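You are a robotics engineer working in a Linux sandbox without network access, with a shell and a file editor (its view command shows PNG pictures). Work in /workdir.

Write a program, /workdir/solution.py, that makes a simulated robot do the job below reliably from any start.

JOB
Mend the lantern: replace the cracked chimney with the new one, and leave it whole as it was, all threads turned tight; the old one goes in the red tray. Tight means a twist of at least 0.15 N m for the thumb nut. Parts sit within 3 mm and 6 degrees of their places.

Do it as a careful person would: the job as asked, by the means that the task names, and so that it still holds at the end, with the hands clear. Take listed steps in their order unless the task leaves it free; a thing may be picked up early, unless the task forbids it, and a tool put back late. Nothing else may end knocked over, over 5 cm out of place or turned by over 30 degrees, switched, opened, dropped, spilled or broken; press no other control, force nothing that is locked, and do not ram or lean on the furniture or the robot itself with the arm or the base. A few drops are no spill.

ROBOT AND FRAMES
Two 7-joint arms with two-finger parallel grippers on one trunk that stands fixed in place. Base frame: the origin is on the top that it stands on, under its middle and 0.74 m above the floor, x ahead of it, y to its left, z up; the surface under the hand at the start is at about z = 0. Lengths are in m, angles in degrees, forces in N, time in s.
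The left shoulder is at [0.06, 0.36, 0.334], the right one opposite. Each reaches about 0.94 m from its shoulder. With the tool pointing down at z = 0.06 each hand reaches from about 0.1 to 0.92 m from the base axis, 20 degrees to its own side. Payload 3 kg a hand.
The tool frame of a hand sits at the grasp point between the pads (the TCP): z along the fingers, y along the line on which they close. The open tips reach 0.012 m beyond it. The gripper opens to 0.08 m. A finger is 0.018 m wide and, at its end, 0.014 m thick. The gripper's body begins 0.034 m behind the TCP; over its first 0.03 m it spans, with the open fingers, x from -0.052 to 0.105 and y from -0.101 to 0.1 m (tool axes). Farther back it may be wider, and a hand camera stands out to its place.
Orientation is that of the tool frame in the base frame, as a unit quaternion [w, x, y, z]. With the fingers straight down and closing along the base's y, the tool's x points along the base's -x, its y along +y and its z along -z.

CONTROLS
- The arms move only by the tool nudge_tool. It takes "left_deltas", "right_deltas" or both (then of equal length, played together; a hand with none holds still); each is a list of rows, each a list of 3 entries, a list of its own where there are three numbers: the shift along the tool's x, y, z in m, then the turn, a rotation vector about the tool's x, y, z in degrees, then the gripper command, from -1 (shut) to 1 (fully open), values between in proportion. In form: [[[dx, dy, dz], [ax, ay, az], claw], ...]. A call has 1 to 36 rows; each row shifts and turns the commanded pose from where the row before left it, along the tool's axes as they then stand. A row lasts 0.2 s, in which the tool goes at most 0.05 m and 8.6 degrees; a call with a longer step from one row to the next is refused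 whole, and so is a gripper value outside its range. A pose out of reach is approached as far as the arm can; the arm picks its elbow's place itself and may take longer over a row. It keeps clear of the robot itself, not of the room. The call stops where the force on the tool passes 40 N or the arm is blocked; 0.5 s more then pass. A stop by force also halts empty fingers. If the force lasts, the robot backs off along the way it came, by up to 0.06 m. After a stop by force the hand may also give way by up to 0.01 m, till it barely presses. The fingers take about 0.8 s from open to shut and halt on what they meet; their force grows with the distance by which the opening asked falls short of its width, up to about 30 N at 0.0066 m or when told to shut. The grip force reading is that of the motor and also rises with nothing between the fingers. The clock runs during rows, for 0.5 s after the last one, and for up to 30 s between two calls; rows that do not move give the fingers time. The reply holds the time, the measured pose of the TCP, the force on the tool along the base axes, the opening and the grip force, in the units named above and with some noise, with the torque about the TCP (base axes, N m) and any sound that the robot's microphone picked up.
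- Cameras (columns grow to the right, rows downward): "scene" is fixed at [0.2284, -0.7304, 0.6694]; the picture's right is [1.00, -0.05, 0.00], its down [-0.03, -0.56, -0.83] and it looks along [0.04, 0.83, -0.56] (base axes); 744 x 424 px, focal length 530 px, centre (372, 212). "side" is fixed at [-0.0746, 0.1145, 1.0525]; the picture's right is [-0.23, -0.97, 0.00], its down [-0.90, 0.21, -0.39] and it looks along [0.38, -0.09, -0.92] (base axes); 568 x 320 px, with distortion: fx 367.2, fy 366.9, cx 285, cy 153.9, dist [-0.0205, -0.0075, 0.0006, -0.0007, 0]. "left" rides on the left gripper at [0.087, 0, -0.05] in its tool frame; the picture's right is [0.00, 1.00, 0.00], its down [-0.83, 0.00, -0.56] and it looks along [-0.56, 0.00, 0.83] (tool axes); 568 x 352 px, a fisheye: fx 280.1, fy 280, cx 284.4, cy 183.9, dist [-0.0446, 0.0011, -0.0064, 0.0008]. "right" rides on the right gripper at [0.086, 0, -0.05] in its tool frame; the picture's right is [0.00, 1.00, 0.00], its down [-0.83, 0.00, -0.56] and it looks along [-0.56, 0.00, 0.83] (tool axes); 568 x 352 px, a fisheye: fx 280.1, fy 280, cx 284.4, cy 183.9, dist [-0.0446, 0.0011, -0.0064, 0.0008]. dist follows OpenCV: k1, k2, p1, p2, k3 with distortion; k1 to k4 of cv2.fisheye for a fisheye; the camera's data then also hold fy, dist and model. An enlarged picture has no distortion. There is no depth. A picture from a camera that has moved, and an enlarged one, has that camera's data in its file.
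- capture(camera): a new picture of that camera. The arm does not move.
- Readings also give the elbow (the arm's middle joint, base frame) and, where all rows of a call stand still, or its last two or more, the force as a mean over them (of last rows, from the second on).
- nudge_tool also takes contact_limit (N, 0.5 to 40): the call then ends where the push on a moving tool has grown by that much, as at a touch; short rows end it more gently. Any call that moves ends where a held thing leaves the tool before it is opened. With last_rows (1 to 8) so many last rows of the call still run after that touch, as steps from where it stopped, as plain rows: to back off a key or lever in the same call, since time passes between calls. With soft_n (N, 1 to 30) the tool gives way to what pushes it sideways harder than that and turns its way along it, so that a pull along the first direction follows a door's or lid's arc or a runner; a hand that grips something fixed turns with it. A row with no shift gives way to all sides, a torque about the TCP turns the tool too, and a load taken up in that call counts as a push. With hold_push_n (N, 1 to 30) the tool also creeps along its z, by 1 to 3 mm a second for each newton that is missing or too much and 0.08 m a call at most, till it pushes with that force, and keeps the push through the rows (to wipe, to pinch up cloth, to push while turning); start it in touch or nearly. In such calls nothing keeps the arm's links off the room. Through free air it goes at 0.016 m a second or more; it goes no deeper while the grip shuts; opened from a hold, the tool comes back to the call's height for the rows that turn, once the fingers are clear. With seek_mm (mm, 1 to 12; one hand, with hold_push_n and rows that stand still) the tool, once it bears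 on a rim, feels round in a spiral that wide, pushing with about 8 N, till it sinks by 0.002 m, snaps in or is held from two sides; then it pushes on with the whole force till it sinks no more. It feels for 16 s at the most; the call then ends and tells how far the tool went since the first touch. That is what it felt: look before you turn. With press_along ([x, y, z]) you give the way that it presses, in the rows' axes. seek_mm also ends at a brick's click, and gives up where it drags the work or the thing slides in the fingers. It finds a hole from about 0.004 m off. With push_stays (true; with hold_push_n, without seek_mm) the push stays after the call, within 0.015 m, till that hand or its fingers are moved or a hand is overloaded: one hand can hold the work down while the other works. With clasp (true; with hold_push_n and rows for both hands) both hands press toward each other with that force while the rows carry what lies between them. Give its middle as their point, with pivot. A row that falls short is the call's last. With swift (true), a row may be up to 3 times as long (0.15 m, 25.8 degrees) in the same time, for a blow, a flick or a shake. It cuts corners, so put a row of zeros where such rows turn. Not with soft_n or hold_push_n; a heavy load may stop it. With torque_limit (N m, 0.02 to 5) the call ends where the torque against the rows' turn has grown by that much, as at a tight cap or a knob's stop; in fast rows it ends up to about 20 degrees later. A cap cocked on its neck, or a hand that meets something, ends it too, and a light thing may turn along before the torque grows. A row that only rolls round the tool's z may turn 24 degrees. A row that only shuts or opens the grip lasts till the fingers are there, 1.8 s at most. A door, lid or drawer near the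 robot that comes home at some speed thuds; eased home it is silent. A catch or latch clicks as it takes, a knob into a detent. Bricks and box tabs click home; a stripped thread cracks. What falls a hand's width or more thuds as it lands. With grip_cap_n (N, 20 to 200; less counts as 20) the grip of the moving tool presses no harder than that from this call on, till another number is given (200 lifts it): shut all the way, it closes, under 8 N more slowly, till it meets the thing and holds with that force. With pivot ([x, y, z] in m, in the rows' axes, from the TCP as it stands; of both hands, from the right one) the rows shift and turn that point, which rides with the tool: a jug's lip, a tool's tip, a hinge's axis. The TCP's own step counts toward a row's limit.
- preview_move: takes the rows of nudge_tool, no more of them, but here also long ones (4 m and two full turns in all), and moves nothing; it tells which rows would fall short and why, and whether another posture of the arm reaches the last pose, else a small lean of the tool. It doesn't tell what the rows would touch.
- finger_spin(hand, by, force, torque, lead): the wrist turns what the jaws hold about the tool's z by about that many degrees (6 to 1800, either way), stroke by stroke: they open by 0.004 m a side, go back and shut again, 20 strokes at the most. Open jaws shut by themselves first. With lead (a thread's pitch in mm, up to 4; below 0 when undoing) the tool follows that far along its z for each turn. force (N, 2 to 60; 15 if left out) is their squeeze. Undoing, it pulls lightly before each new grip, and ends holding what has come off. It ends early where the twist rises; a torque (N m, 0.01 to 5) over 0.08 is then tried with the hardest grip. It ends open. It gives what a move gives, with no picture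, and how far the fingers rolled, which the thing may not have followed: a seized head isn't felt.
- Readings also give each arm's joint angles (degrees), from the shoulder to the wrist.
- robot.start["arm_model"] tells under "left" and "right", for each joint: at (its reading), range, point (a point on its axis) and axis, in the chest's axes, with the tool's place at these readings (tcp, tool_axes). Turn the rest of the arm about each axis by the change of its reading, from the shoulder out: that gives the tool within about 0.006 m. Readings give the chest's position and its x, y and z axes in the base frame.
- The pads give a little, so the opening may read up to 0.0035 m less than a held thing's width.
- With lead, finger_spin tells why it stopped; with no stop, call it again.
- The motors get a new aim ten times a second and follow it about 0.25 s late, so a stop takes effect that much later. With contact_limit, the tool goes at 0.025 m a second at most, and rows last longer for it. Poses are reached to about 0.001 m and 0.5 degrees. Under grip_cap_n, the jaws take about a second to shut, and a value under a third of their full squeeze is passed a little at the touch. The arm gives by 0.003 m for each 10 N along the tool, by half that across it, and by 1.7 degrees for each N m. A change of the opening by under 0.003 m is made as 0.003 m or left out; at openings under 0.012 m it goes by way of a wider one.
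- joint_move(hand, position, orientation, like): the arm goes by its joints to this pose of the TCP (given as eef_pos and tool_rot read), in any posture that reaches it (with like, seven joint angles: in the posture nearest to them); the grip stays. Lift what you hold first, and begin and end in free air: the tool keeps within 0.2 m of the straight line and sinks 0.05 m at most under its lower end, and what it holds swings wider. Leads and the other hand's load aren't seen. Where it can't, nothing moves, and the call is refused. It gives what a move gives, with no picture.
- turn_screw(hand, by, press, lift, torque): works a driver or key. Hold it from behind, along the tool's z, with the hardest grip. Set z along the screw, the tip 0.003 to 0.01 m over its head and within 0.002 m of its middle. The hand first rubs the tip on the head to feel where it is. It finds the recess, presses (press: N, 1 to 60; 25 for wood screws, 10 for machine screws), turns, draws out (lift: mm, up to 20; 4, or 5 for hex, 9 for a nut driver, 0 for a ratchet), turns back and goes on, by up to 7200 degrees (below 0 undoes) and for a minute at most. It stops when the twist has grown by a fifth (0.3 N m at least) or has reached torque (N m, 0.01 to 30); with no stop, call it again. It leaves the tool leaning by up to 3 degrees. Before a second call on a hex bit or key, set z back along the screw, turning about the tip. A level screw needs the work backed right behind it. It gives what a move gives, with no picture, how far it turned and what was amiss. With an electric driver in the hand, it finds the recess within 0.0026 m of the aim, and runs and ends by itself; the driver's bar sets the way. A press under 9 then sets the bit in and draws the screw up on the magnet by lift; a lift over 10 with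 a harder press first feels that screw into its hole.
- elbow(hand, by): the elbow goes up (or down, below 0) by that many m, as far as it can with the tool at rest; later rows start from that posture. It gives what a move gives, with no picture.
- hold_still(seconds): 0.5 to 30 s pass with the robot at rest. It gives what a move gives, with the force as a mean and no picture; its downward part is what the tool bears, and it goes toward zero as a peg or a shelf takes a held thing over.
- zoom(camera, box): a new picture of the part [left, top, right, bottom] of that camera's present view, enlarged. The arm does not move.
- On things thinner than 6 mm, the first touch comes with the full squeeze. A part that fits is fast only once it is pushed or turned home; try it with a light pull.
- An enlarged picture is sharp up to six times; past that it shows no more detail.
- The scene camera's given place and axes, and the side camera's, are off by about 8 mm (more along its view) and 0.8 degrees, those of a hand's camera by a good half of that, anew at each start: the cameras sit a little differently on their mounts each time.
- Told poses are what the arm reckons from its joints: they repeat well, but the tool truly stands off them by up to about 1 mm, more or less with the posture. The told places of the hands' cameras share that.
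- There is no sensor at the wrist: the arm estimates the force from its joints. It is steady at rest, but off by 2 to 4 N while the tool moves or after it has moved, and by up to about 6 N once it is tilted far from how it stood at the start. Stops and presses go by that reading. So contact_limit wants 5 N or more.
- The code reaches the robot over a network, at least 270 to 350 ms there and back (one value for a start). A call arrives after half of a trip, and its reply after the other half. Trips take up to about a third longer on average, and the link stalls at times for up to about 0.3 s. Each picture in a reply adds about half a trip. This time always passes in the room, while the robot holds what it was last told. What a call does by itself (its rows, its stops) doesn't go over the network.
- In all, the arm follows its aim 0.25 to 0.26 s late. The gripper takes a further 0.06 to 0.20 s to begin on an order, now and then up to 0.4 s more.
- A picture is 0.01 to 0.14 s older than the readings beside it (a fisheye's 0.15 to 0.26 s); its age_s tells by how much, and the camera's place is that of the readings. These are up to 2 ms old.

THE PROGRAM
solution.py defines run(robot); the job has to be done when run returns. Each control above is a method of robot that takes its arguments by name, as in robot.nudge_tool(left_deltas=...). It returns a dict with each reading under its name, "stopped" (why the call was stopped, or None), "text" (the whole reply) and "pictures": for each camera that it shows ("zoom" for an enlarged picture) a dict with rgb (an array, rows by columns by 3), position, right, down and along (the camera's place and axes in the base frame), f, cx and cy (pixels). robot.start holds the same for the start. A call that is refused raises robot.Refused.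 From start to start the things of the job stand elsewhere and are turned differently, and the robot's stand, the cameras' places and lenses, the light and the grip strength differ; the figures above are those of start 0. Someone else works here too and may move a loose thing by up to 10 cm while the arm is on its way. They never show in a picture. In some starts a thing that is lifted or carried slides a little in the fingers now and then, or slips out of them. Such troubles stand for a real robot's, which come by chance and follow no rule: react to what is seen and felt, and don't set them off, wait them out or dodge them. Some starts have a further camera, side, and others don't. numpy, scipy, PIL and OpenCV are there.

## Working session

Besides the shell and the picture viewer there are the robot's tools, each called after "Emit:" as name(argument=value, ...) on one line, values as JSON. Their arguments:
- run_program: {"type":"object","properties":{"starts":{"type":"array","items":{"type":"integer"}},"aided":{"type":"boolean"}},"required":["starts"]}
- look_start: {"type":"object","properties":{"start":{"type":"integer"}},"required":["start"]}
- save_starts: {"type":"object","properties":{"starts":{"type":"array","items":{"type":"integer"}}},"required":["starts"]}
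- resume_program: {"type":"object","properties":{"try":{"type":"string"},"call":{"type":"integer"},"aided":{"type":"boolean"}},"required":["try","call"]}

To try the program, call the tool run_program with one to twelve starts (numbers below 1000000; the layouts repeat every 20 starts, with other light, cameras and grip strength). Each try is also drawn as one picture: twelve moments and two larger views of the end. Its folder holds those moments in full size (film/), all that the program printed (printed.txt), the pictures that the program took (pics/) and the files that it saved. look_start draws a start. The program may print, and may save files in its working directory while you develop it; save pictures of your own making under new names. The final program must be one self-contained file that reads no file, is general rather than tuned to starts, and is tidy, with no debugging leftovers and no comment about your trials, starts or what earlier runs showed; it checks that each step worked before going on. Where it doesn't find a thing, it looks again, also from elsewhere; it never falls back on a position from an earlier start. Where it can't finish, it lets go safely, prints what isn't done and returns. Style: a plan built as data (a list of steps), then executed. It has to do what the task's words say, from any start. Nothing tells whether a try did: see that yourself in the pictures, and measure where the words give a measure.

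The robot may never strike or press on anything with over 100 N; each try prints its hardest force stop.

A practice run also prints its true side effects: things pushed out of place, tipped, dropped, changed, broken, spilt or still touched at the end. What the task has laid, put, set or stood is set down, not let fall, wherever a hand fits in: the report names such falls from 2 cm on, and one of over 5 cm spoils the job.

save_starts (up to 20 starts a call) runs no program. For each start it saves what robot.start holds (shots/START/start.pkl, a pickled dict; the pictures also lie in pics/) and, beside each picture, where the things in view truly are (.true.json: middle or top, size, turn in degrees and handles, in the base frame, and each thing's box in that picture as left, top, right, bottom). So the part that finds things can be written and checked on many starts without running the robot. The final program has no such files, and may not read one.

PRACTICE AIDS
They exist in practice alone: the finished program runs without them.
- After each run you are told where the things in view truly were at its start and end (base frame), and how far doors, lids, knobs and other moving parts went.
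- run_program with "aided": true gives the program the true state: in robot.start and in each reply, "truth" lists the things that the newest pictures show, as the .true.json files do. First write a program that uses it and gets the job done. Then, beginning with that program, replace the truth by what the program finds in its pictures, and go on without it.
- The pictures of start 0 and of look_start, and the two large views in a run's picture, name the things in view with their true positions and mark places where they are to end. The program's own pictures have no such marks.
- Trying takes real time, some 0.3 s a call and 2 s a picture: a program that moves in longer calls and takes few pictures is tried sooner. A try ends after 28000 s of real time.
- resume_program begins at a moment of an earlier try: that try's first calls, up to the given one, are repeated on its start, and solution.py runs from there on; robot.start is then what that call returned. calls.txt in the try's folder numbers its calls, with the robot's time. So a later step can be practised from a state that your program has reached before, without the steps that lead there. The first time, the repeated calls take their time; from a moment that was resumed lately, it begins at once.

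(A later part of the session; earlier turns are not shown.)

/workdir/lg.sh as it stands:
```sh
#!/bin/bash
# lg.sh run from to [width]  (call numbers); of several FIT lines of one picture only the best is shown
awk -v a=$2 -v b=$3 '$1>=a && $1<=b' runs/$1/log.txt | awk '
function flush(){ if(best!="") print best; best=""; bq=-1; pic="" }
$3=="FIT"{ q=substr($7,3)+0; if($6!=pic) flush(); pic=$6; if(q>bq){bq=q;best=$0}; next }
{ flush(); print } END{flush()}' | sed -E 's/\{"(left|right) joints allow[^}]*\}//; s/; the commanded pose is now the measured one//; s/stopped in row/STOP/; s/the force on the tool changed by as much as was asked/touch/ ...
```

```bash
cd /workdir && for s in 64 66; do echo "-- $s"; n=$(grep "not seen where" runs/029_start$s/log.txt | awk '{print $1}' | head -1); ./lg.sh 029_start$s $((n-12)) $((n+3)) 120 | grep "FIT nut\|FIT stud\|AGREED\|WAY\|TROUBLE\|FIT up" | grep -v "not seen there"; done; grep -n "passed\|40 N\|force on the tool pass" runs/029_start64/log.txt | cut -c1-250
```

```text
-- 64
 360 750.9 FIT nut pic 124 q=0.82 [331.1,91.1,154.3,92.9,0.2,-0.3] 
 362 752.5 FIT nut pic 125 q=0.81 [331.1,91.1,160.8,92.8,0.2,-0.3] 
 366 756.8 FIT nut pic 126 q=0.80 [331.3,87.6,153.3,92.9,0.2,-0.3] 
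 370 763.6 FIT nut pic 127 q=0.52 [327.1,84.9,154.4,0.0] 
 370 763.6 TROUBLE the first thumb nut is not seen where it should be
-- 66
 337 695.1 FIT nut pic 122 q=0.80 [447.2,127.8,152.3,91.2,-0.1,0.5] 
 339 696.8 FIT nut pic 123 q=0.81 [447.7,128.4,158.6,91.2,-0.2,-0.0] 
 345 703.0 FIT nut pic 124 q=0.83 [449.6,128.8,153.5,91.2,-0.2,-0.0] 
 349 710.2 FIT nut pic 125 q=0.35 [444.1,132.6,149.3,0.0] 
 349 710.2 TROUBLE the first thumb nut is not seen where it should be
445: 359  750.9 nudge r 29  {'contact_limit': 5} [332.5, 88.1, 169.1] y108.4 j7=-36.8 F [-0.3, 0.9, -1.0] Tz -0.16 gap 0.0226 37.0 stopped in row 3 (right hand): the force on the tool passed its limit at 40 N (the readings are from after the stop); t
447: 361  752.5 nudge r 1 d[-0.0, -0.0, 6.0]  [332.2, 88.1, 175.3] y108.3 j7=-37.6 F [-1.1, -0.4, -0.5] Tz -0.12 gap 0.0226 37.5  {"right joints allow a turn about the tool's z of": [160.0, -200.0], 'stops so far': '1, the hardest at 40 N'} 
449: 363  754.0 nudge r 1 d[-0.0, -3.2, -0.0]  [332.9, 84.9, 175.0] y108.4 j7=-38.1 F [-1.3, 1.3, -1.2] Tz -0.09 gap 0.0226 36.9  {"right joints allow a turn about the tool's z of": [160.0, -200.0], 'stops so far': '1, the hardest at 40 N'} 
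450: 364  755.1 nudge r 1 d[-0.0, 0.0, -3.0] {'contact_limit': 9} [332.1, 85.1, 172.0] y108.3 j7=-37.6 F [-0.3, 0.4, -0.1] Tz -0.07 gap 0.0226 37.3  {"right joints allow a turn about the tool's z of": [160.0, -200.0], 'stops so far': '1, the hardest 
451: 365  756.8 nudge r 28  {'contact_limit': 5} [332.5, 84.7, 168.0] y108.4 j7=-37.2 F [-0.6, -0.4, -0.7] Tz -0.02 gap 0.0226 36.3 stopped in row 4 (right hand): the force on the tool changed by as much as was asked; the commanded pose now lies on t
453: 367  760.9 nudge r 14  {'pivot': [-0.0031, 0.0003, 0.0147]} [328.5, 87.4, 168.0] y18.5 j7=48.0 F [-2.1, -0.1, 4.0] Tz -0.1 gap 0.0226 37.0  {"right joints allow a turn about the tool's z of": [70.0, -290.0], 'stops so far': '1, the hardest at 40
454: 368  762.6 nudge r 1 d[0.0, 0.0, 0.0]  [328.6, 87.4, 168.0] y18.5 j7=48.0 F [-0.7, -0.6, 0.1] Tz -0.12 gap 0.0327 0.0  {"right joints allow a turn about the tool's z of": [70.0, -290.0], 'stops so far': '1, the hardest at 40 N'} 
455: 369  763.6 nudge r 1 d[2.8, 0.5, -0.4]  [330.9, 86.9, 165.7] y18.5 j7=48.0 F [-1.7, -0.8, 1.5] Tz 0.01 gap 0.0327 0.1  {"right joints allow a turn about the tool's z of": [70.0, -290.0], 'stops so far': '1, the hardest at 40 N'} 
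458: 371  766.4 nudge r 6   [331.4, 87.6, 400.4] y18.5 j7=36.4 F [-1.3, 0.6, 0.3] Tz -0.04 gap 0.0327 0.1  {"right joints allow a turn about the tool's z of": [80.0, -240.0], 'stops so far': '1, the hardest at 40 N'} 
459: 372  769.0 joint r 0  {'position': [0.5472, -0.1936, 0.3995], 'orientation': [0.0, 0.0, 1.0, 0.0], 'like': [13.9, -8.1, 4.7, 117.8, 0.7, 70.3, 18.3]} [547.2, -191.9, 399.2] y0.1 j7=18.2 F [-1.7, 0.0, 1.7] Tz 0.0 gap 0.0327 0.1  {'stops so far': 
460: 373  771.6 nudge r 9   [306.6, 37.9, 301.7] y63.5 j7=-9.9 F [-0.8, 0.2, -1.7] Tz -0.04 gap 0.0327 0.1  {"right joints allow a turn about the tool's z of": [130.0, -200.0], 'stops so far': '1, the hardest at 40 N'} 
463: 375  775.1 nudge r 6   [331.3, 88.8, 302.3] y108.7 j7=-50.9 F [-1.1, -0.6, 0.3] Tz -0.13 gap 0.0327 0.0  {"right joints allow a turn about the tool's z of": [170.0, -150.0], 'stops so far': '1, the hardest at 40 N'} 
470: 377  780.0 nudge r 12   [331.0, 88.8, 302.3] y18.8 j7=39.2 F [-2.1, 0.0, -0.5] Tz 0.01 gap 0.0327 0.2  {"right joints allow a turn about the tool's z of": [80.0, -240.0], 'stops so far': '1, the hardest at 40 N'} 
471: 378  785.5 nudge r 12  {'contact_limit': 9} [331.3, 88.9, 187.8] y19.0 j7=43.8 F [-2.7, 0.7, 0.0] Tz -0.01 gap 0.0327 0.0  {"right joints allow a turn about the tool's z of": [70.0, -290.0], 'stops so far': '1, the hardest at 40 N'} 
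474: 381  788.2 nudge r 4   [331.6, 89.1, 188.2] y109.0 j7=-44.6 F [-1.0, 1.3, -0.7] Tz -0.09 gap 0.0327 0.0  {"right joints allow a turn about the tool's z of": [160.0, -200.0], 'stops so far': '1, the hardest at 40 N'} 
477: 383  789.8 nudge r 1 d[-0.7, -3.7, -0.0]  [330.4, 85.5, 188.1] y109.0 j7=-45.0 F [-0.1, 0.5, 1.8] Tz -0.12 gap 0.0327 0.1  {"right joints allow a turn about the tool's z of": [160.0, -200.0], 'stops so far': '1, the hardest at 40 N'} 
478: 384  791.4 nudge r 2  {'contact_limit': 9} [330.7, 85.4, 168.8] y109.0 j7=-43.3 F [-1.7, 0.9, 0.6] Tz -0.02 gap 0.0327 0.1  {"right joints allow a turn about the tool's z of": [170.0, -200.0], 'stops so far': '1, the hardest at 40 N'} 
479: 385  792.5 nudge r 1 d[-0.7, 0.4, -0.5]  [329.7, 85.2, 167.9] y109.0 j7=-43.1 F [0.0, 1.6, 0.7] Tz -0.01 gap 0.0327 0.0  {"right joints allow a turn about the tool's z of": [170.0, -200.0], 'stops so far': '1, the hardest at 40 N'} 
480: 386  793.5 nudge r 1 d[-0.1, 0.5, 0.1]  [329.3, 86.2, 167.9] y109.0 j7=-43.0 F [-0.9, 0.7, -0.4] Tz 0.01 gap 0.0327 0.0  {"right joints allow a turn about the tool's z of": [170.0, -200.0], 'stops so far': '1, the hardest at 40 N'} 
482: 387  800.0 nudge r 24  {'grip_cap_n': 200} [329.5, 85.8, 167.5] y18.8 j7=45.0 F [-2.7, -1.2, -1.3] Tz -0.03 gap 0.0317 0.0  {"right joints allow a turn about the tool's z of": [80.0, -290.0], 'stops so far': '1, the hardest at 40 N'} 
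485: 389  802.2 nudge r 4   [329.2, 85.5, 302.5] y18.8 j7=39.2 F [-0.7, 0.2, -0.7] Tz -0.08 gap 0.0317 0.1  {"right joints allow a turn about the tool's z of": [80.0, -240.0], 'stops so far': '1, the hardest at 40 N'} 
486: 390  804.4 nudge r 6   [306.4, 38.3, 302.2] y63.7 j7=-9.1 F [-0.6, 0.2, -0.3] Tz -0.1 gap 0.0317 0.0  {"right joints allow a turn about the tool's z of": [130.0, -200.0], 'stops so far': '1, the hardest at 40 N'} 
489: 392  807.0 nudge r 6   [330.6, 84.4, 302.5] y107.7 j7=-49.8 F [-0.3, -0.3, -0.1] Tz -0.08 gap 0.0317 0.1  {"right joints allow a turn about the tool's z of": [160.0, -160.0], 'stops so far': '1, the hardest at 40 N'} 
497: 394  810.0 nudge r 2   [330.0, 84.4, 370.8] y103.6 j7=-46.7 F [-1.6, 0.1, -0.8] Tz -0.05 gap 0.0317 0.0  {"right joints allow a turn about the tool's z of": [160.0, -160.0], 'stops so far': '1, the hardest at 40 N'} 
542: 404  827.8 nudge r 12   [330.2, 84.2, 370.3] y-166.3 j7=-136.4 F [0.2, 0.0, 1.0] Tz -0.12 gap 0.0317 0.0  {"right joints allow a turn about the tool's z of": [250.0, -70.0], 'stops so far': '1, the hardest at 40 N'} 
595: 416  851.3 nudge r 23   [330.2, 84.1, 370.9] y13.4 j7=43.0 F [-1.9, -0.6, 0.0] Tz -0.04 gap 0.0317 0.0  {"right joints allow a turn about the tool's z of": [70.0, -250.0], 'stops so far': '1, the hardest at 40 N'} 
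650: 428  871.0 nudge l 5   [281.2, 319.9, 481.3] y-34.7 j7=-40.3 F [0.9, -0.5, -1.2] Tz -0.04 gap 0.0239 0.0  {"left joints allow a turn about the tool's z of": [260.0, -110.0], 'stops so far': '1, the hardest at 40 N'} 
651: 429  874.0 nudge r 11   [279.7, -321.7, 479.3] y35.0 j7=-8.4 F [-1.0, 1.5, -1.3] Tz -0.05 gap 0.0317 0.0  {"right joints allow a turn about the tool's z of": [180.0, -260.0], 'stops so far': '1, the hardest at 40 N'} 
654: 434  878.2 nudge l 5   [360.8, 500.0, 450.8] y-69.9 j7=-85.7 F [-0.5, -1.1, -2.4] Tz 0.02 gap 0.0239 0.0  {"left joints allow a turn about the tool's z of": [180.0, -280.0], 'stops so far': '1, the hardest at 40 N'} 
655: 435  881.2 nudge r 10   [187.9, -83.8, 369.8] y110.2 j7=-42.3 F [-1.3, -0.6, 1.3] Tz -0.05 gap 0.0317 0.0  {"right joints allow a turn about the tool's z of": [220.0, -220.0], 'stops so far': '1, the hardest at 40 N'} 
708: 447  902.9 nudge r 11   [421.2, 248.3, 370.8] y104.4 j7=-47.3 F [-1.2, 0.1, 1.7] Tz -0.1 gap 0.0317 0.0  {"right joints allow a turn about the tool's z of": [170.0, -170.0], 'stops so far': '1, the hardest at 40 N'} 
751: 457  920.4 nudge r 6   [502.7, 52.5, 370.7] y88.1 j7=-46.6 F [-1.3, 1.4, -0.4] Tz -0.08 gap 0.0317 0.0  {"right joints allow a turn about the tool's z of": [170.0, -160.0], 'stops so far': '1, the hardest at 40 N'} 
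792: 466  936.9 nudge r 11   [490.2, -47.0, 302.5] y7.0 j7=29.3 F [-0.7, 0.2, 0.8] Tz -0.01 gap 0.0317 0.1  {"right joints allow a turn about the tool's z of": [90.0, -230.0], 'stops so far': '1, the hardest at 40 N'} 
801: 468  941.6 nudge r 10   [502.6, 28.5, 370.7] y86.5 j7=-46.0 F [-1.0, -0.7, -1.3] Tz -0.09 gap 0.0317 0.0  {"right joints allow a turn about the tool's z of": [160.0, -160.0], 'stops so far': '1, the hardest at 40 N'} 
844: 478  958.2 nudge r 2   [455.8, 13.2, 369.8] y88.4 j7=-44.7 F [0.0, -0.7, -1.0] Tz 0.12 gap 0.0317 0.1  {"right joints allow a turn about the tool's z of": [160.0, -160.0], 'stops so far': '1, the hardest at 40 N'} 
878: 486  971.9 nudge r 5   [306.3, 37.6, 301.9] y63.5 j7=-5.2 F [-2.3, 1.8, 1.0] Tz -0.01 gap 0.0317 0.0  {"right joints allow a turn about the tool's z of": [130.0, -210.0], 'stops so far': '1, the hardest at 40 N'} 
881: 488  974.6 nudge r 6   [330.9, 84.6, 302.6] y107.8 j7=-49.1 F [-1.5, 0.1, -0.3] Tz -0.14 gap 0.0317 0.0  {"right joints allow a turn about the tool's z of": [160.0, -160.0], 'stops so far': '1, the hardest at 40 N'} 
889: 490  977.9 nudge r 2   [330.5, 83.9, 370.6] y103.6 j7=-45.0 F [-1.4, -1.3, 0.1] Tz 0.0 gap 0.0317 0.1  {"right joints allow a turn about the tool's z of": [160.0, -160.0], 'stops so far': '1, the hardest at 40 N'} 
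938: 501  998.3 nudge r 12   [330.4, 84.2, 369.9] y-166.2 j7=-135.1 F [-1.8, 0.3, -0.1] Tz -0.02 gap 0.0317 0.0  {"right joints allow a turn about the tool's z of": [250.0, -70.0], 'stops so far': '1, the hardest at 40 N'} 
991: 513 1023.2 nudge r 23   [330.2, 84.6, 370.3] y13.4 j7=45.1 F [-1.4, 0.3, -0.3] Tz -0.09 gap 0.0317 0.0  {"right joints allow a turn about the tool's z of": [70.0, -250.0], 'stops so far': '1, the hardest at 40 N'} 
1045: 525 1044.9 nudge l 7   [551.1, 359.6, 421.4] y-125.2 j7=-122.7 F [-1.0, 0.3, -1.6] Tz -0.05 gap 0.0239 0.0  {"left joints allow a turn about the tool's z of": [90.0, -240.0], 'stops so far': '1, the hardest at 40 N'} 
1046: 526 1048.6 nudge r 14   [549.3, -361.9, 419.5] y125.0 j7=-112.8 F [-1.7, 1.1, 0.2] Tz -0.05 gap 0.0317 0.0  {"right joints allow a turn about the tool's z of": [240.0, -130.0], 'stops so far': '1, the hardest at 40 N'} 
1049: 531 1053.5 nudge l 7   [360.4, 499.3, 451.1] y-69.8 j7=-84.7 F [-0.8, -0.4, -2.2] Tz -0.12 gap 0.0239 0.0  {"left joints allow a turn about the tool's z of": [180.0, -280.0], 'stops so far': '1, the hardest at 40 N'} 
1050: 532 1055.9 nudge r 8   [359.4, -274.3, 369.9] y60.9 j7=-33.2 F [-0.2, 0.7, -0.6] Tz -0.05 gap 0.0317 0.2  {"right joints allow a turn about the tool's z of": [200.0, -220.0], 'stops so far': '1, the hardest at 40 N'} 
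1083: 540 1069.6 nudge r 7   [359.3, -501.9, 449.5] y69.9 j7=-65.3 F [-1.5, 1.1, -0.8] Tz -0.11 gap 0.0317 0.0  {"right joints allow a turn about the tool's z of": [280.0, -180.0], 'stops so far': '1, the hardest at 40 N'} 
1084: 541 1071.5 nudge l 5   [341.3, 410.2, 370.9] y-34.7 j7=-46.2 F [-1.8, -0.3, -1.5] Tz 0.01 gap 0.0239 0.2  {"left joints allow a turn about the tool's z of": [220.0, -220.0], 'stops so far': '1, the hardest at 40 N'} 
1117: 549 1087.4 nudge l 18   [183.4, -264.8, 369.5] y-124.1 j7=-32.2 F [-0.1, 0.4, -1.6] Tz -0.04 gap 0.0239 0.0  {"left joints allow a turn about the tool's z of": [190.0, -160.0], 'stops so far': '1, the hardest at 40 N'} 
1150: 557 1102.9 nudge l 17   [350.8, 372.9, 371.4] y-42.6 j7=-50.2 F [-0.1, -1.0, -1.4] Tz -0.11 gap 0.0239 0.1  {"left joints allow a turn about the tool's z of": [220.0, -220.0], 'stops so far': '1, the hardest at 40 N'} 
1183: 565 1116.1 nudge l 4   [360.3, 499.7, 452.0] y-70.3 j7=-87.3 F [0.8, -1.5, -2.3] Tz -0.21 gap 0.0239 0.0  {"left joints allow a turn about the tool's z of": [180.0, -280.0], 'stops so far': '1, the hardest at 40 N'} 
1184: 566 1120.5 nudge r 17   [333.3, 143.8, 370.4] y106.3 j7=-44.8 F [-1.9, 0.8, 0.1] Tz -0.1 gap 0.0317 0.0  {"right joints allow a turn about the tool's z of": [160.0, -160.0], 'stops so far': '1, the hardest at 40 N'} 
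1228: 576 1137.8 nudge r 6   [306.8, 37.4, 301.9] y63.9 j7=-6.5 F [-0.9, -0.3, -0.8] Tz -0.14 gap 0.0317 0.1  {"right joints allow a turn about the tool's z of": [130.0, -210.0], 'stops so far': '1, the hardest at 40 N'} 
1231: 578 1140.5 nudge r 6   [330.4, 84.9, 301.9] y108.2 j7=-49.4 F [-1.1, 0.4, 0.1] Tz -0.1 gap 0.0317 0.0  {"right joints allow a turn about the tool's z of": [160.0, -160.0], 'stops so far': '1, the hardest at 40 N'} 
1238: 580 1143.7 nudge r 2   [330.0, 84.3, 370.3] y103.8 j7=-45.2 F [-1.8, -0.2, 0.1] Tz -0.09 gap 0.0317 0.1  {"right joints allow a turn about the tool's z of": [160.0, -160.0], 'stops so far': '1, the hardest at 40 N'} 
1282: 590 1162.0 nudge r 12   [329.9, 84.5, 370.4] y-166.2 j7=-135.0 F [-1.6, 1.6, -1.2] Tz -0.1 gap 0.0317 0.1  {"right joints allow a turn about the tool's z of": [250.0, -70.0], 'stops so far': '1, the hardest at 40 N'} 
1335: 602 1185.2 nudge r 23   [329.9, 84.7, 370.3] y13.6 j7=44.8 F [-2.2, 0.8, -0.5] Tz -0.13 gap 0.0317 0.1  {"right joints allow a turn about the tool's z of": [70.0, -250.0], 'stops so far': '1, the hardest at 40 N'} 
1389: 614 1204.9 nudge l 3   [401.1, 399.9, 451.8] y-90.2 j7=-93.0 F [-1.2, -1.8, -3.0] Tz 0.08 gap 0.0239 0.0  {"left joints allow a turn about the tool's z of": [180.0, -250.0], 'stops so far': '1, the hardest at 40 N'} 
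1390: 615 1208.5 nudge r 13   [399.3, -401.8, 449.5] y89.9 j7=-64.9 F [-1.3, -0.4, 1.3] Tz -0.12 gap 0.0317 0.0  {"right joints allow a turn about the tool's z of": [280.0, -180.0], 'stops so far': '1, the hardest at 40 N'} 
1393: 620 1212.5 nudge l 3   [360.5, 499.6, 451.7] y-70.0 j7=-87.1 F [-0.3, -1.5, -0.9] Tz -0.04 gap 0.0239 0.1  {"left joints allow a turn about the tool's z of": [180.0, -280.0], 'stops so far': '1, the hardest at 40 N'} 
1394: 621 1214.2 nudge r 4   [356.8, -273.8, 369.6] y61.5 j7=-26.0 F [-1.5, -0.7, 0.5] Tz -0.18 gap 0.0317 0.1  {"right joints allow a turn about the tool's z of": [200.0, -220.0], 'stops so far': '1, the hardest at 40 N'} 
1427: 629 1227.4 nudge r 7   [187.1, -83.5, 369.8] y110.4 j7=-38.1 F [-2.0, 0.0, 0.4] Tz -0.09 gap 0.0317 0.0  {"right joints allow a turn about the tool's z of": [220.0, -220.0], 'stops so far': '1, the hardest at 40 N'} 
1480: 641 1249.5 nudge r 12   [359.0, -502.0, 449.3] y69.9 j7=-53.0 F [-3.0, 2.4, -1.5] Tz -0.13 gap 0.0317 0.0  {"right joints allow a turn about the tool's z of": [280.0, -180.0], 'stops so far': '1, the hardest at 40 N'} 
1481: 642 1251.3 nudge l 5   [342.9, 410.6, 371.5] y-34.8 j7=-47.7 F [-0.2, 0.4, -1.7] Tz -0.01 gap 0.0239 0.0  {"left joints allow a turn about the tool's z of": [220.0, -220.0], 'stops so far': '1, the hardest at 40 N'} 
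1509: 649 1265.5 nudge l 18   [203.0, -272.6, 369.7] y-122.4 j7=-30.4 F [-0.7, -0.4, -1.1] Tz -0.22 gap 0.0239 0.0  {"left joints allow a turn about the tool's z of": [190.0, -160.0], 'stops so far': '1, the hardest at 40 N'} 
< truncated lines 76-229 >
...far': '1, the hardest a
1893: 908 1798.9 nudge l 30  {'torque_limit': 0.24} [282.6, -11.4, 161.2] y-117.2 j7=-59.5 F [-0.4, -2.2, -1.1] Tz -0.02 gap 0.0226 36.5 stopped in row 18 (left hand): the torque grew by the amount asked; the commanded pose is now the measured one {"
1894: 909 1800.6 nudge l 4   [282.5, -11.3, 161.2] y-126.1 j7=-68.3 F [0.6, -1.4, -1.9] Tz 0.04 gap 0.0226 37.0  {"left joints allow a turn about the tool's z of": [140.0, -180.0], 'stops so far': '1, the hardest at 40 N'} 
1895: 910 1801.8 nudge l 1 d[0.0, 0.0, 0.0]  [282.5, -11.3, 161.2] y-126.1 j7=-68.3 F [0.8, -1.5, -1.9] Tz 0.06 gap 0.0327 0.0  {"left joints allow a turn about the tool's z of": [140.0, -180.0], 'stops so far': '1, the hardest at 40 N'} 
1896: 911 1803.6 nudge l 5   [282.4, -11.5, 161.0] y-159.9 j7=-101.9 F [0.5, -1.4, 0.1] Tz -0.15 gap 0.0327 0.0  {"left joints allow a turn about the tool's z of": [100.0, -220.0], 'stops so far': '1, the hardest at 40 N'} 
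1898: 913 1805.8 nudge l 4   [282.4, -11.1, 161.0] y-69.5 j7=-11.4 F [1.0, -0.9, -0.5] Tz -0.06 gap 0.0327 0.0  {"left joints allow a turn about the tool's z of": [190.0, -130.0], 'stops so far': '1, the hardest at 40 N'} 
1901: 915 1807.4 nudge l 1 d[0.6, -0.2, -0.0]  [283.7, -11.1, 161.0] y-70.0 j7=-12.0 F [-0.2, -0.6, -0.6] Tz -0.01 gap 0.0327 0.1  {"left joints allow a turn about the tool's z of": [190.0, -130.0], 'stops so far': '1, the hardest at 40 N'} 
1902: 916 1808.6 nudge l 1 d[0.0, 0.0, 0.0] {'grip_cap_n': 200} [283.2, -11.3, 160.9] y-70.0 j7=-12.0 F [-1.8, -1.6, -1.1] Tz 0.13 gap 0.0228 36.7  {"left joints allow a turn about the tool's z of": [190.0, -130.0], 'stops so far': '1, the hardest at
1903: 917 1811.6 nudge l 30  {'torque_limit': 0.24} [282.9, -11.2, 161.1] y-86.3 j7=-28.2 F [0.6, 0.2, 0.0] Tz -0.11 gap 0.023 37.1 stopped in row 7 (left hand): the torque grew by the amount asked; the commanded pose is now the measured one {"left j
1904: 918 1813.2 nudge l 4   [282.9, -11.0, 161.1] y-94.6 j7=-36.6 F [1.0, -1.1, -0.4] Tz 0.08 gap 0.0232 37.2  {"left joints allow a turn about the tool's z of": [170.0, -150.0], 'stops so far': '1, the hardest at 40 N'} 
1905: 919 1815.0 nudge l 1 d[0.0, 0.0, 0.0]  [282.9, -11.0, 161.1] y-94.6 j7=-36.6 F [0.9, -1.3, -0.6] Tz -0.03 gap 0.0321 0.0  {"left joints allow a turn about the tool's z of": [170.0, -150.0], 'stops so far': '1, the hardest at 40 N'} 
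1906: 920 1817.7 nudge l 9   [283.2, -11.1, 160.7] y-159.6 j7=-101.5 F [1.2, -0.8, -0.6] Tz 0.08 gap 0.0321 0.0  {"left joints allow a turn about the tool's z of": [100.0, -220.0], 'stops so far': '1, the hardest at 40 N'} 
1908: 922 1819.8 nudge l 4   [283.1, -10.9, 161.3] y-69.3 j7=-11.2 F [0.0, -1.1, -2.8] Tz 0.07 gap 0.0321 0.2  {"left joints allow a turn about the tool's z of": [190.0, -130.0], 'stops so far': '1, the hardest at 40 N'} 
1911: 924 1821.4 nudge l 1 d[0.3, -0.3, -0.1]  [283.2, -10.9, 161.3] y-69.5 j7=-11.3 F [-0.1, -1.3, -3.1] Tz 0.05 gap 0.0321 0.0  {"left joints allow a turn about the tool's z of": [190.0, -130.0], 'stops so far': '1, the hardest at 40 N'} 
1912: 925 1822.4 nudge l 1 d[0.2, -0.3, -0.1]  [283.2, -12.1, 161.1] y-69.5 j7=-11.2 F [-0.1, -0.4, -3.8] Tz 0.08 gap 0.0321 0.0  {"left joints allow a turn about the tool's z of": [190.0, -130.0], 'stops so far': '1, the hardest at 40 N'} 
1913: 926 1823.8 nudge l 1 d[0.0, 0.0, 0.0] {'grip_cap_n': 200} [283.2, -12.1, 161.0] y-69.5 j7=-11.3 F [-0.2, 0.0, -3.3] Tz 0.03 gap 0.023 37.1  {"left joints allow a turn about the tool's z of": [190.0, -130.0], 'stops so far': '1, the hardest at 4
1914: 927 1825.6 nudge l 30  {'torque_limit': 0.24} [283.1, -12.3, 161.0] y-79.6 j7=-21.4 F [1.0, -1.7, -1.1] Tz 0.17 gap 0.0226 36.9 stopped in row 5 (left hand): the torque grew by the amount asked; the commanded pose is now the measured one {"left
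1915: 928 1827.3 nudge l 4   [282.9, -12.2, 161.0] y-88.1 j7=-29.9 F [-0.3, -1.3, -0.6] Tz 0.07 gap 0.023 36.6  {"left joints allow a turn about the tool's z of": [170.0, -150.0], 'stops so far': '1, the hardest at 40 N'} 
1916: 929 1829.0 nudge l 1 d[0.0, 0.0, 0.0]  [282.9, -12.2, 161.0] y-88.6 j7=-30.4 F [0.7, -1.6, -1.5] Tz -0.06 gap 0.0319 0.2  {"left joints allow a turn about the tool's z of": [170.0, -150.0], 'stops so far': '1, the hardest at 40 N'} 
1917: 930 1831.7 nudge l 9   [283.2, -12.2, 160.6] y-160.1 j7=-101.9 F [0.9, -2.4, -1.3] Tz 0.1 gap 0.0319 0.0  {"left joints allow a turn about the tool's z of": [100.0, -220.0], 'stops so far': '1, the hardest at 40 N'} 
1919: 932 1833.9 nudge l 4   [283.2, -12.0, 161.1] y-69.4 j7=-12.0 F [0.9, -1.1, -0.9] Tz 0.05 gap 0.0319 0.0  {"left joints allow a turn about the tool's z of": [190.0, -130.0], 'stops so far': '1, the hardest at 40 N'} 
1922: 934 1835.5 nudge l 1 d[0.3, 0.4, 0.1]  [283.1, -12.1, 161.0] y-69.9 j7=-12.5 F [0.8, -1.2, -0.8] Tz 0.08 gap 0.0319 0.1  {"left joints allow a turn about the tool's z of": [190.0, -130.0], 'stops so far': '1, the hardest at 40 N'} 
1923: 935 1836.5 nudge l 1 d[0.3, 0.4, 0.2]  [284.1, -10.8, 161.0] y-69.9 j7=-12.8 F [0.1, -1.6, -1.0] Tz 0.09 gap 0.0319 0.1  {"left joints allow a turn about the tool's z of": [190.0, -130.0], 'stops so far': '1, the hardest at 40 N'} 
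1924: 936 1837.5 nudge l 1 d[-0.3, -0.3, 0.2]  [283.4, -11.5, 161.4] y-69.9 j7=-12.6 F [-0.8, -1.4, -0.8] Tz 0.04 gap 0.0319 0.0  {"left joints allow a turn about the tool's z of": [190.0, -130.0], 'stops so far': '1, the hardest at 40 N'} 
1926: 937 1839.2 nudge l 4   [283.6, -11.5, 302.2] y-69.9 j7=-19.0 F [-0.7, -0.6, -1.1] Tz -0.11 gap 0.0319 0.1  {"left joints allow a turn about the tool's z of": [200.0, -170.0], 'stops so far': '1, the hardest at 40 N'} 
1927: 938 1842.9 nudge l 14   [358.6, 500.0, 450.3] y-70.0 j7=-75.0 F [0.2, -1.3, -0.5] Tz 0.01 gap 0.0319 0.1  {"left joints allow a turn about the tool's z of": [180.0, -280.0], 'stops so far': '1, the hardest at 40 N'} 
1928: 939 1846.7 nudge r 15   [304.8, 41.5, 301.5] y65.7 j7=-17.3 F [-1.9, -1.2, -0.6] Tz -0.1 gap 0.0327 0.0  {"right joints allow a turn about the tool's z of": [160.0, -200.0], 'stops so far': '1, the hardest at 40 N'} 
1931: 941 1849.8 nudge r 7   [329.2, 94.1, 301.6] y113.7 j7=-55.6 F [-1.5, 0.9, -0.1] Tz -0.15 gap 0.0327 0.1  {"right joints allow a turn about the tool's z of": [170.0, -150.0], 'stops so far': '1, the hardest at 40 N'} 
1938: 943 1855.0 nudge r 12   [331.8, 91.1, 301.8] y20.3 j7=37.2 F [-2.5, -0.7, -1.1] Tz -0.1 gap 0.0327 0.0  {"right joints allow a turn about the tool's z of": [80.0, -240.0], 'stops so far': '1, the hardest at 40 N'} 
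1939: 944 1860.3 nudge r 12  {'contact_limit': 9} [331.8, 90.8, 187.1] y20.5 j7=48.3 F [-1.4, -0.3, 0.7] Tz -0.1 gap 0.0327 0.1  {"right joints allow a turn about the tool's z of": [70.0, -290.0], 'stops so far': '1, the hardest at 40 N'} 
1942: 947 1863.1 nudge r 4   [332.4, 91.3, 188.0] y110.8 j7=-35.4 F [-1.5, -0.5, 0.2] Tz -0.02 gap 0.0327 0.0  {"right joints allow a turn about the tool's z of": [160.0, -200.0], 'stops so far': '1, the hardest at 40 N'} 
1945: 949 1864.6 nudge r 1 d[-1.3, 0.5, -0.0]  [330.3, 91.7, 187.8] y110.5 j7=-35.0 F [-1.9, 0.2, 0.1] Tz 0.02 gap 0.0327 0.0  {"right joints allow a turn about the tool's z of": [160.0, -200.0], 'stops so far': '1, the hardest at 40 N'} 
1946: 950 1866.5 nudge r 3  {'contact_limit': 9} [330.4, 91.5, 161.1] y110.5 j7=-31.7 F [-1.6, -0.1, 1.2] Tz 0.02 gap 0.0327 0.0  {"right joints allow a turn about the tool's z of": [160.0, -200.0], 'stops so far': '1, the hardest at 40 N'} 
1947: 951 1867.6 nudge r 1 d[-0.9, -0.1, 0.4]  [329.7, 91.0, 162.6] y110.5 j7=-31.8 F [-1.3, 1.0, -0.3] Tz 0.0 gap 0.0327 0.1  {"right joints allow a turn about the tool's z of": [160.0, -200.0], 'stops so far': '1, the hardest at 40 N'} 
1948: 952 1868.6 nudge r 1 d[-0.5, 0.1, -0.5]  [329.4, 91.2, 161.3] y110.5 j7=-31.7 F [-1.0, 0.3, 0.3] Tz 0.0 gap 0.0327 0.0  {"right joints allow a turn about the tool's z of": [160.0, -200.0], 'stops so far': '1, the hardest at 40 N'} 
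1949: 953 1870.0 nudge r 1 d[0.0, 0.0, 0.0] {'grip_cap_n': 200} [329.3, 91.2, 161.4] y110.5 j7=-31.7 F [-2.3, -0.8, 1.0] Tz -0.01 gap 0.0226 36.9  {"right joints allow a turn about the tool's z of": [160.0, -200.0], 'stops so far': '1, the hardest at
1950: 954 1876.8 nudge r 30  {'torque_limit': 0.24} [328.6, 91.7, 161.0] y20.8 j7=50.0 F [-4.4, -0.1, 2.5] Tz -0.16 gap 0.0226 37.0  {"right joints allow a turn about the tool's z of": [70.0, -290.0], 'stops so far': '1, the hardest at 40 N'} 
1951: 955 1878.2 nudge r 1 d[0.0, 0.0, 0.0]  [329.6, 91.7, 162.2] y20.7 j7=49.9 F [-1.9, 1.8, 0.4] Tz -0.13 gap 0.0327 0.0  {"right joints allow a turn about the tool's z of": [70.0, -290.0], 'stops so far': '1, the hardest at 40 N'} 
1952: 956 1879.3 nudge r 1 d[0.0, 0.0, 0.0]  [329.6, 91.7, 162.1] y20.7 j7=49.9 F [-1.8, 1.7, 0.2] Tz -0.12 gap 0.0327 0.0  {"right joints allow a turn about the tool's z of": [70.0, -290.0], 'stops so far': '1, the hardest at 40 N'} 
1954: 958 1881.4 nudge r 4   [329.2, 91.5, 161.8] y111.1 j7=-31.8 F [-2.4, 0.5, 0.2] Tz -0.07 gap 0.0327 0.1  {"right joints allow a turn about the tool's z of": [160.0, -200.0], 'stops so far': '1, the hardest at 40 N'} 
1957: 960 1883.4 nudge r 1 d[0.0, 0.0, 0.0] {'grip_cap_n': 200} [329.3, 91.6, 161.8] y110.6 j7=-31.4 F [-2.3, 0.3, 0.8] Tz -0.02 gap 0.0226 37.3  {"right joints allow a turn about the tool's z of": [160.0, -200.0], 'stops so far': '1, the hardest at 
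1958: 961 1886.1 nudge r 30  {'torque_limit': 0.24} [329.2, 91.8, 161.8] y91.1 j7=-14.2 F [-4.1, -0.1, 1.2] Tz -0.2 gap 0.0226 37.0 stopped in row 8 (right hand): the torque grew by the amount asked; the commanded pose is now the measured one {"right
1959: 962 1887.7 nudge r 4   [329.3, 92.0, 161.8] y82.7 j7=-6.8 F [-1.8, 0.1, 0.3] Tz 0.31 gap 0.023 37.6  {"right joints allow a turn about the tool's z of": [130.0, -230.0], 'stops so far': '1, the hardest at 40 N'} 
1960: 963 1889.0 nudge r 1 d[0.0, 0.0, 0.0]  [329.3, 92.0, 161.7] y82.1 j7=-6.3 F [-1.1, 0.1, -0.6] Tz -0.01 gap 0.0319 0.1  {"right joints allow a turn about the tool's z of": [130.0, -230.0], 'stops so far': '1, the hardest at 40 N'} 
1961: 964 1891.4 nudge r 8   [329.0, 92.2, 162.1] y20.6 j7=49.8 F [-1.5, -0.2, 0.1] Tz -0.15 gap 0.0319 0.0  {"right joints allow a turn about the tool's z of": [70.0, -290.0], 'stops so far': '1, the hardest at 40 N'} 
1963: 966 1893.6 nudge r 4   [329.3, 92.0, 161.6] y111.0 j7=-32.2 F [-0.9, -0.4, -0.2] Tz -0.18 gap 0.0319 0.1  {"right joints allow a turn about the tool's z of": [160.0, -200.0], 'stops so far': '1, the hardest at 40 N'} 
1966: 968 1895.2 nudge r 1 d[-0.0, -0.4, 0.1]  [329.4, 91.9, 161.6] y110.5 j7=-31.8 F [-1.0, -1.3, 0.2] Tz -0.11 gap 0.0319 0.0  {"right joints allow a turn about the tool's z of": [160.0, -200.0], 'stops so far': '1, the hardest at 40 N'} 
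1967: 969 1896.5 nudge r 1 d[0.0, 0.0, 0.0] {'grip_cap_n': 200} [329.2, 91.9, 161.6] y110.5 j7=-31.8 F [-2.1, -1.3, -0.1] Tz -0.08 gap 0.023 37.1  {"right joints allow a turn about the tool's z of": [160.0, -200.0], 'stops so far': '1, the hardest at
1968: 970 1897.7 nudge r 30  {'torque_limit': 0.24} [329.3, 91.8, 161.6] y109.8 j7=-31.2 F [-2.5, 0.3, 0.7] Tz -0.09 gap 0.0232 37.1 stopped in row 2 (right hand): the torque grew by the amount asked; the commanded pose is now the measured one {"righ
1969: 971 1899.3 nudge r 4   [329.2, 91.7, 161.4] y101.0 j7=-23.4 F [-1.3, 0.1, -0.1] Tz -0.09 gap 0.0232 37.4  {"right joints allow a turn about the tool's z of": [150.0, -210.0], 'stops so far': '1, the hardest at 40 N'} 
1970: 972 1901.0 nudge r 1 d[0.0, 0.0, 0.0]  [329.2, 91.7, 161.4] y100.7 j7=-23.2 F [-1.0, -0.5, 0.3] Tz -0.09 gap 0.0321 0.1  {"right joints allow a turn about the tool's z of": [150.0, -210.0], 'stops so far': '1, the hardest at 40 N'} 
1971: 973 1904.1 nudge r 11   [329.3, 91.3, 161.5] y20.1 j7=50.5 F [-1.5, 0.6, -0.2] Tz -0.09 gap 0.0321 0.1  {"right joints allow a turn about the tool's z of": [70.0, -290.0], 'stops so far': '1, the hardest at 40 N'} 
1973: 975 1906.3 nudge r 4   [329.3, 91.6, 161.7] y110.8 j7=-32.7 F [-1.3, 0.9, 0.1] Tz -0.03 gap 0.0321 0.0  {"right joints allow a turn about the tool's z of": [160.0, -200.0], 'stops so far': '1, the hardest at 40 N'} 
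1976: 977 1908.3 nudge r 1 d[0.0, 0.0, 0.0] {'grip_cap_n': 200} [329.3, 91.6, 161.7] y110.5 j7=-32.5 F [-2.1, 1.7, -0.4] Tz -0.11 gap 0.023 36.5  {"right joints allow a turn about the tool's z of": [160.0, -200.0], 'stops so far': '1, the hardest at 
1977: 978 1911.4 nudge r 30  {'torque_limit': 0.24} [329.3, 92.2, 161.6] y87.2 j7=-11.6 F [-1.9, 0.8, -0.3] Tz 0.02 gap 0.0226 37.0 stopped in row 10 (right hand): the torque grew by the amount asked; the commanded pose is now the measured one {"righ
1978: 979 1913.1 nudge r 4   [329.5, 92.6, 161.6] y78.6 j7=-3.8 F [-2.0, -0.8, 1.3] Tz 0.19 gap 0.0232 37.4  {"right joints allow a turn about the tool's z of": [130.0, -230.0], 'stops so far': '1, the hardest at 40 N'} 
1979: 980 1914.3 nudge r 1 d[0.0, 0.0, 0.0]  [329.4, 92.7, 161.6] y78.0 j7=-3.3 F [-2.1, -0.6, 0.1] Tz -0.09 gap 0.0321 0.1  {"right joints allow a turn about the tool's z of": [130.0, -230.0], 'stops so far': '1, the hardest at 40 N'} 
1980: 981 1916.8 nudge r 8   [329.5, 92.7, 161.7] y20.1 j7=49.9 F [-1.5, 0.6, 0.6] Tz -0.11 gap 0.0321 0.0  {"right joints allow a turn about the tool's z of": [70.0, -290.0], 'stops so far': '1, the hardest at 40 N'} 
1982: 983 1918.9 nudge r 4   [329.2, 92.2, 161.7] y110.8 j7=-32.8 F [-0.7, -0.2, -0.3] Tz -0.11 gap 0.0321 0.0  {"right joints allow a turn about the tool's z of": [160.0, -200.0], 'stops so far': '1, the hardest at 40 N'} 
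1985: 985 1920.5 nudge r 1 d[-0.2, -0.5, 0.0]  [329.1, 92.3, 161.6] y110.2 j7=-32.3 F [-1.9, -0.1, -0.3] Tz -0.09 gap 0.0321 0.0  {"right joints allow a turn about the tool's z of": [160.0, -200.0], 'stops so far': '1, the hardest at 40 N'} 
1986: 986 1921.5 nudge r 1 d[-0.1, -0.6, 0.0]  [329.2, 91.1, 161.5] y110.2 j7=-32.5 F [-2.6, -0.4, -0.2] Tz -0.1 gap 0.0321 0.1  {"right joints allow a turn about the tool's z of": [160.0, -200.0], 'stops so far': '1, the hardest at 40 N'} 
1988: 987 1923.2 nudge r 4   [329.0, 91.4, 301.7] y110.2 j7=-55.3 F [-1.7, 0.9, -0.6] Tz -0.09 gap 0.0321 0.1  {"right joints allow a turn about the tool's z of": [200.0, -150.0], 'stops so far': '1, the hardest at 40 N'} 
1989: 988 1926.2 nudge r 7   [273.8, 326.8, 303.4] y117.5 j7=-28.2 F [-2.4, 0.5, -0.4] Tz -0.09 gap 0.0321 0.1  {"right joints allow a turn about the tool's z of": [160.0, -190.0], 'stops so far': '1, the hardest at 40 N'} 
1992: 990 1928.8 nudge r 2   [275.7, 327.7, 370.2] y117.5 j7=-30.5 F [-0.6, 0.0, -0.4] Tz -0.15 gap 0.0321 0.0  {"right joints allow a turn about the tool's z of": [150.0, -180.0], 'stops so far': '1, the hardest at 40 N'} 
1995: 992 1934.5 nudge r 21   [356.8, -500.4, 449.2] y69.6 j7=-91.5 F [-1.8, 0.3, 0.3] Tz -0.15 gap 0.0321 0.1  {"right joints allow a turn about the tool's z of": [280.0, -180.0], 'stops so far': '1, the hardest at 40 N'} 
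```

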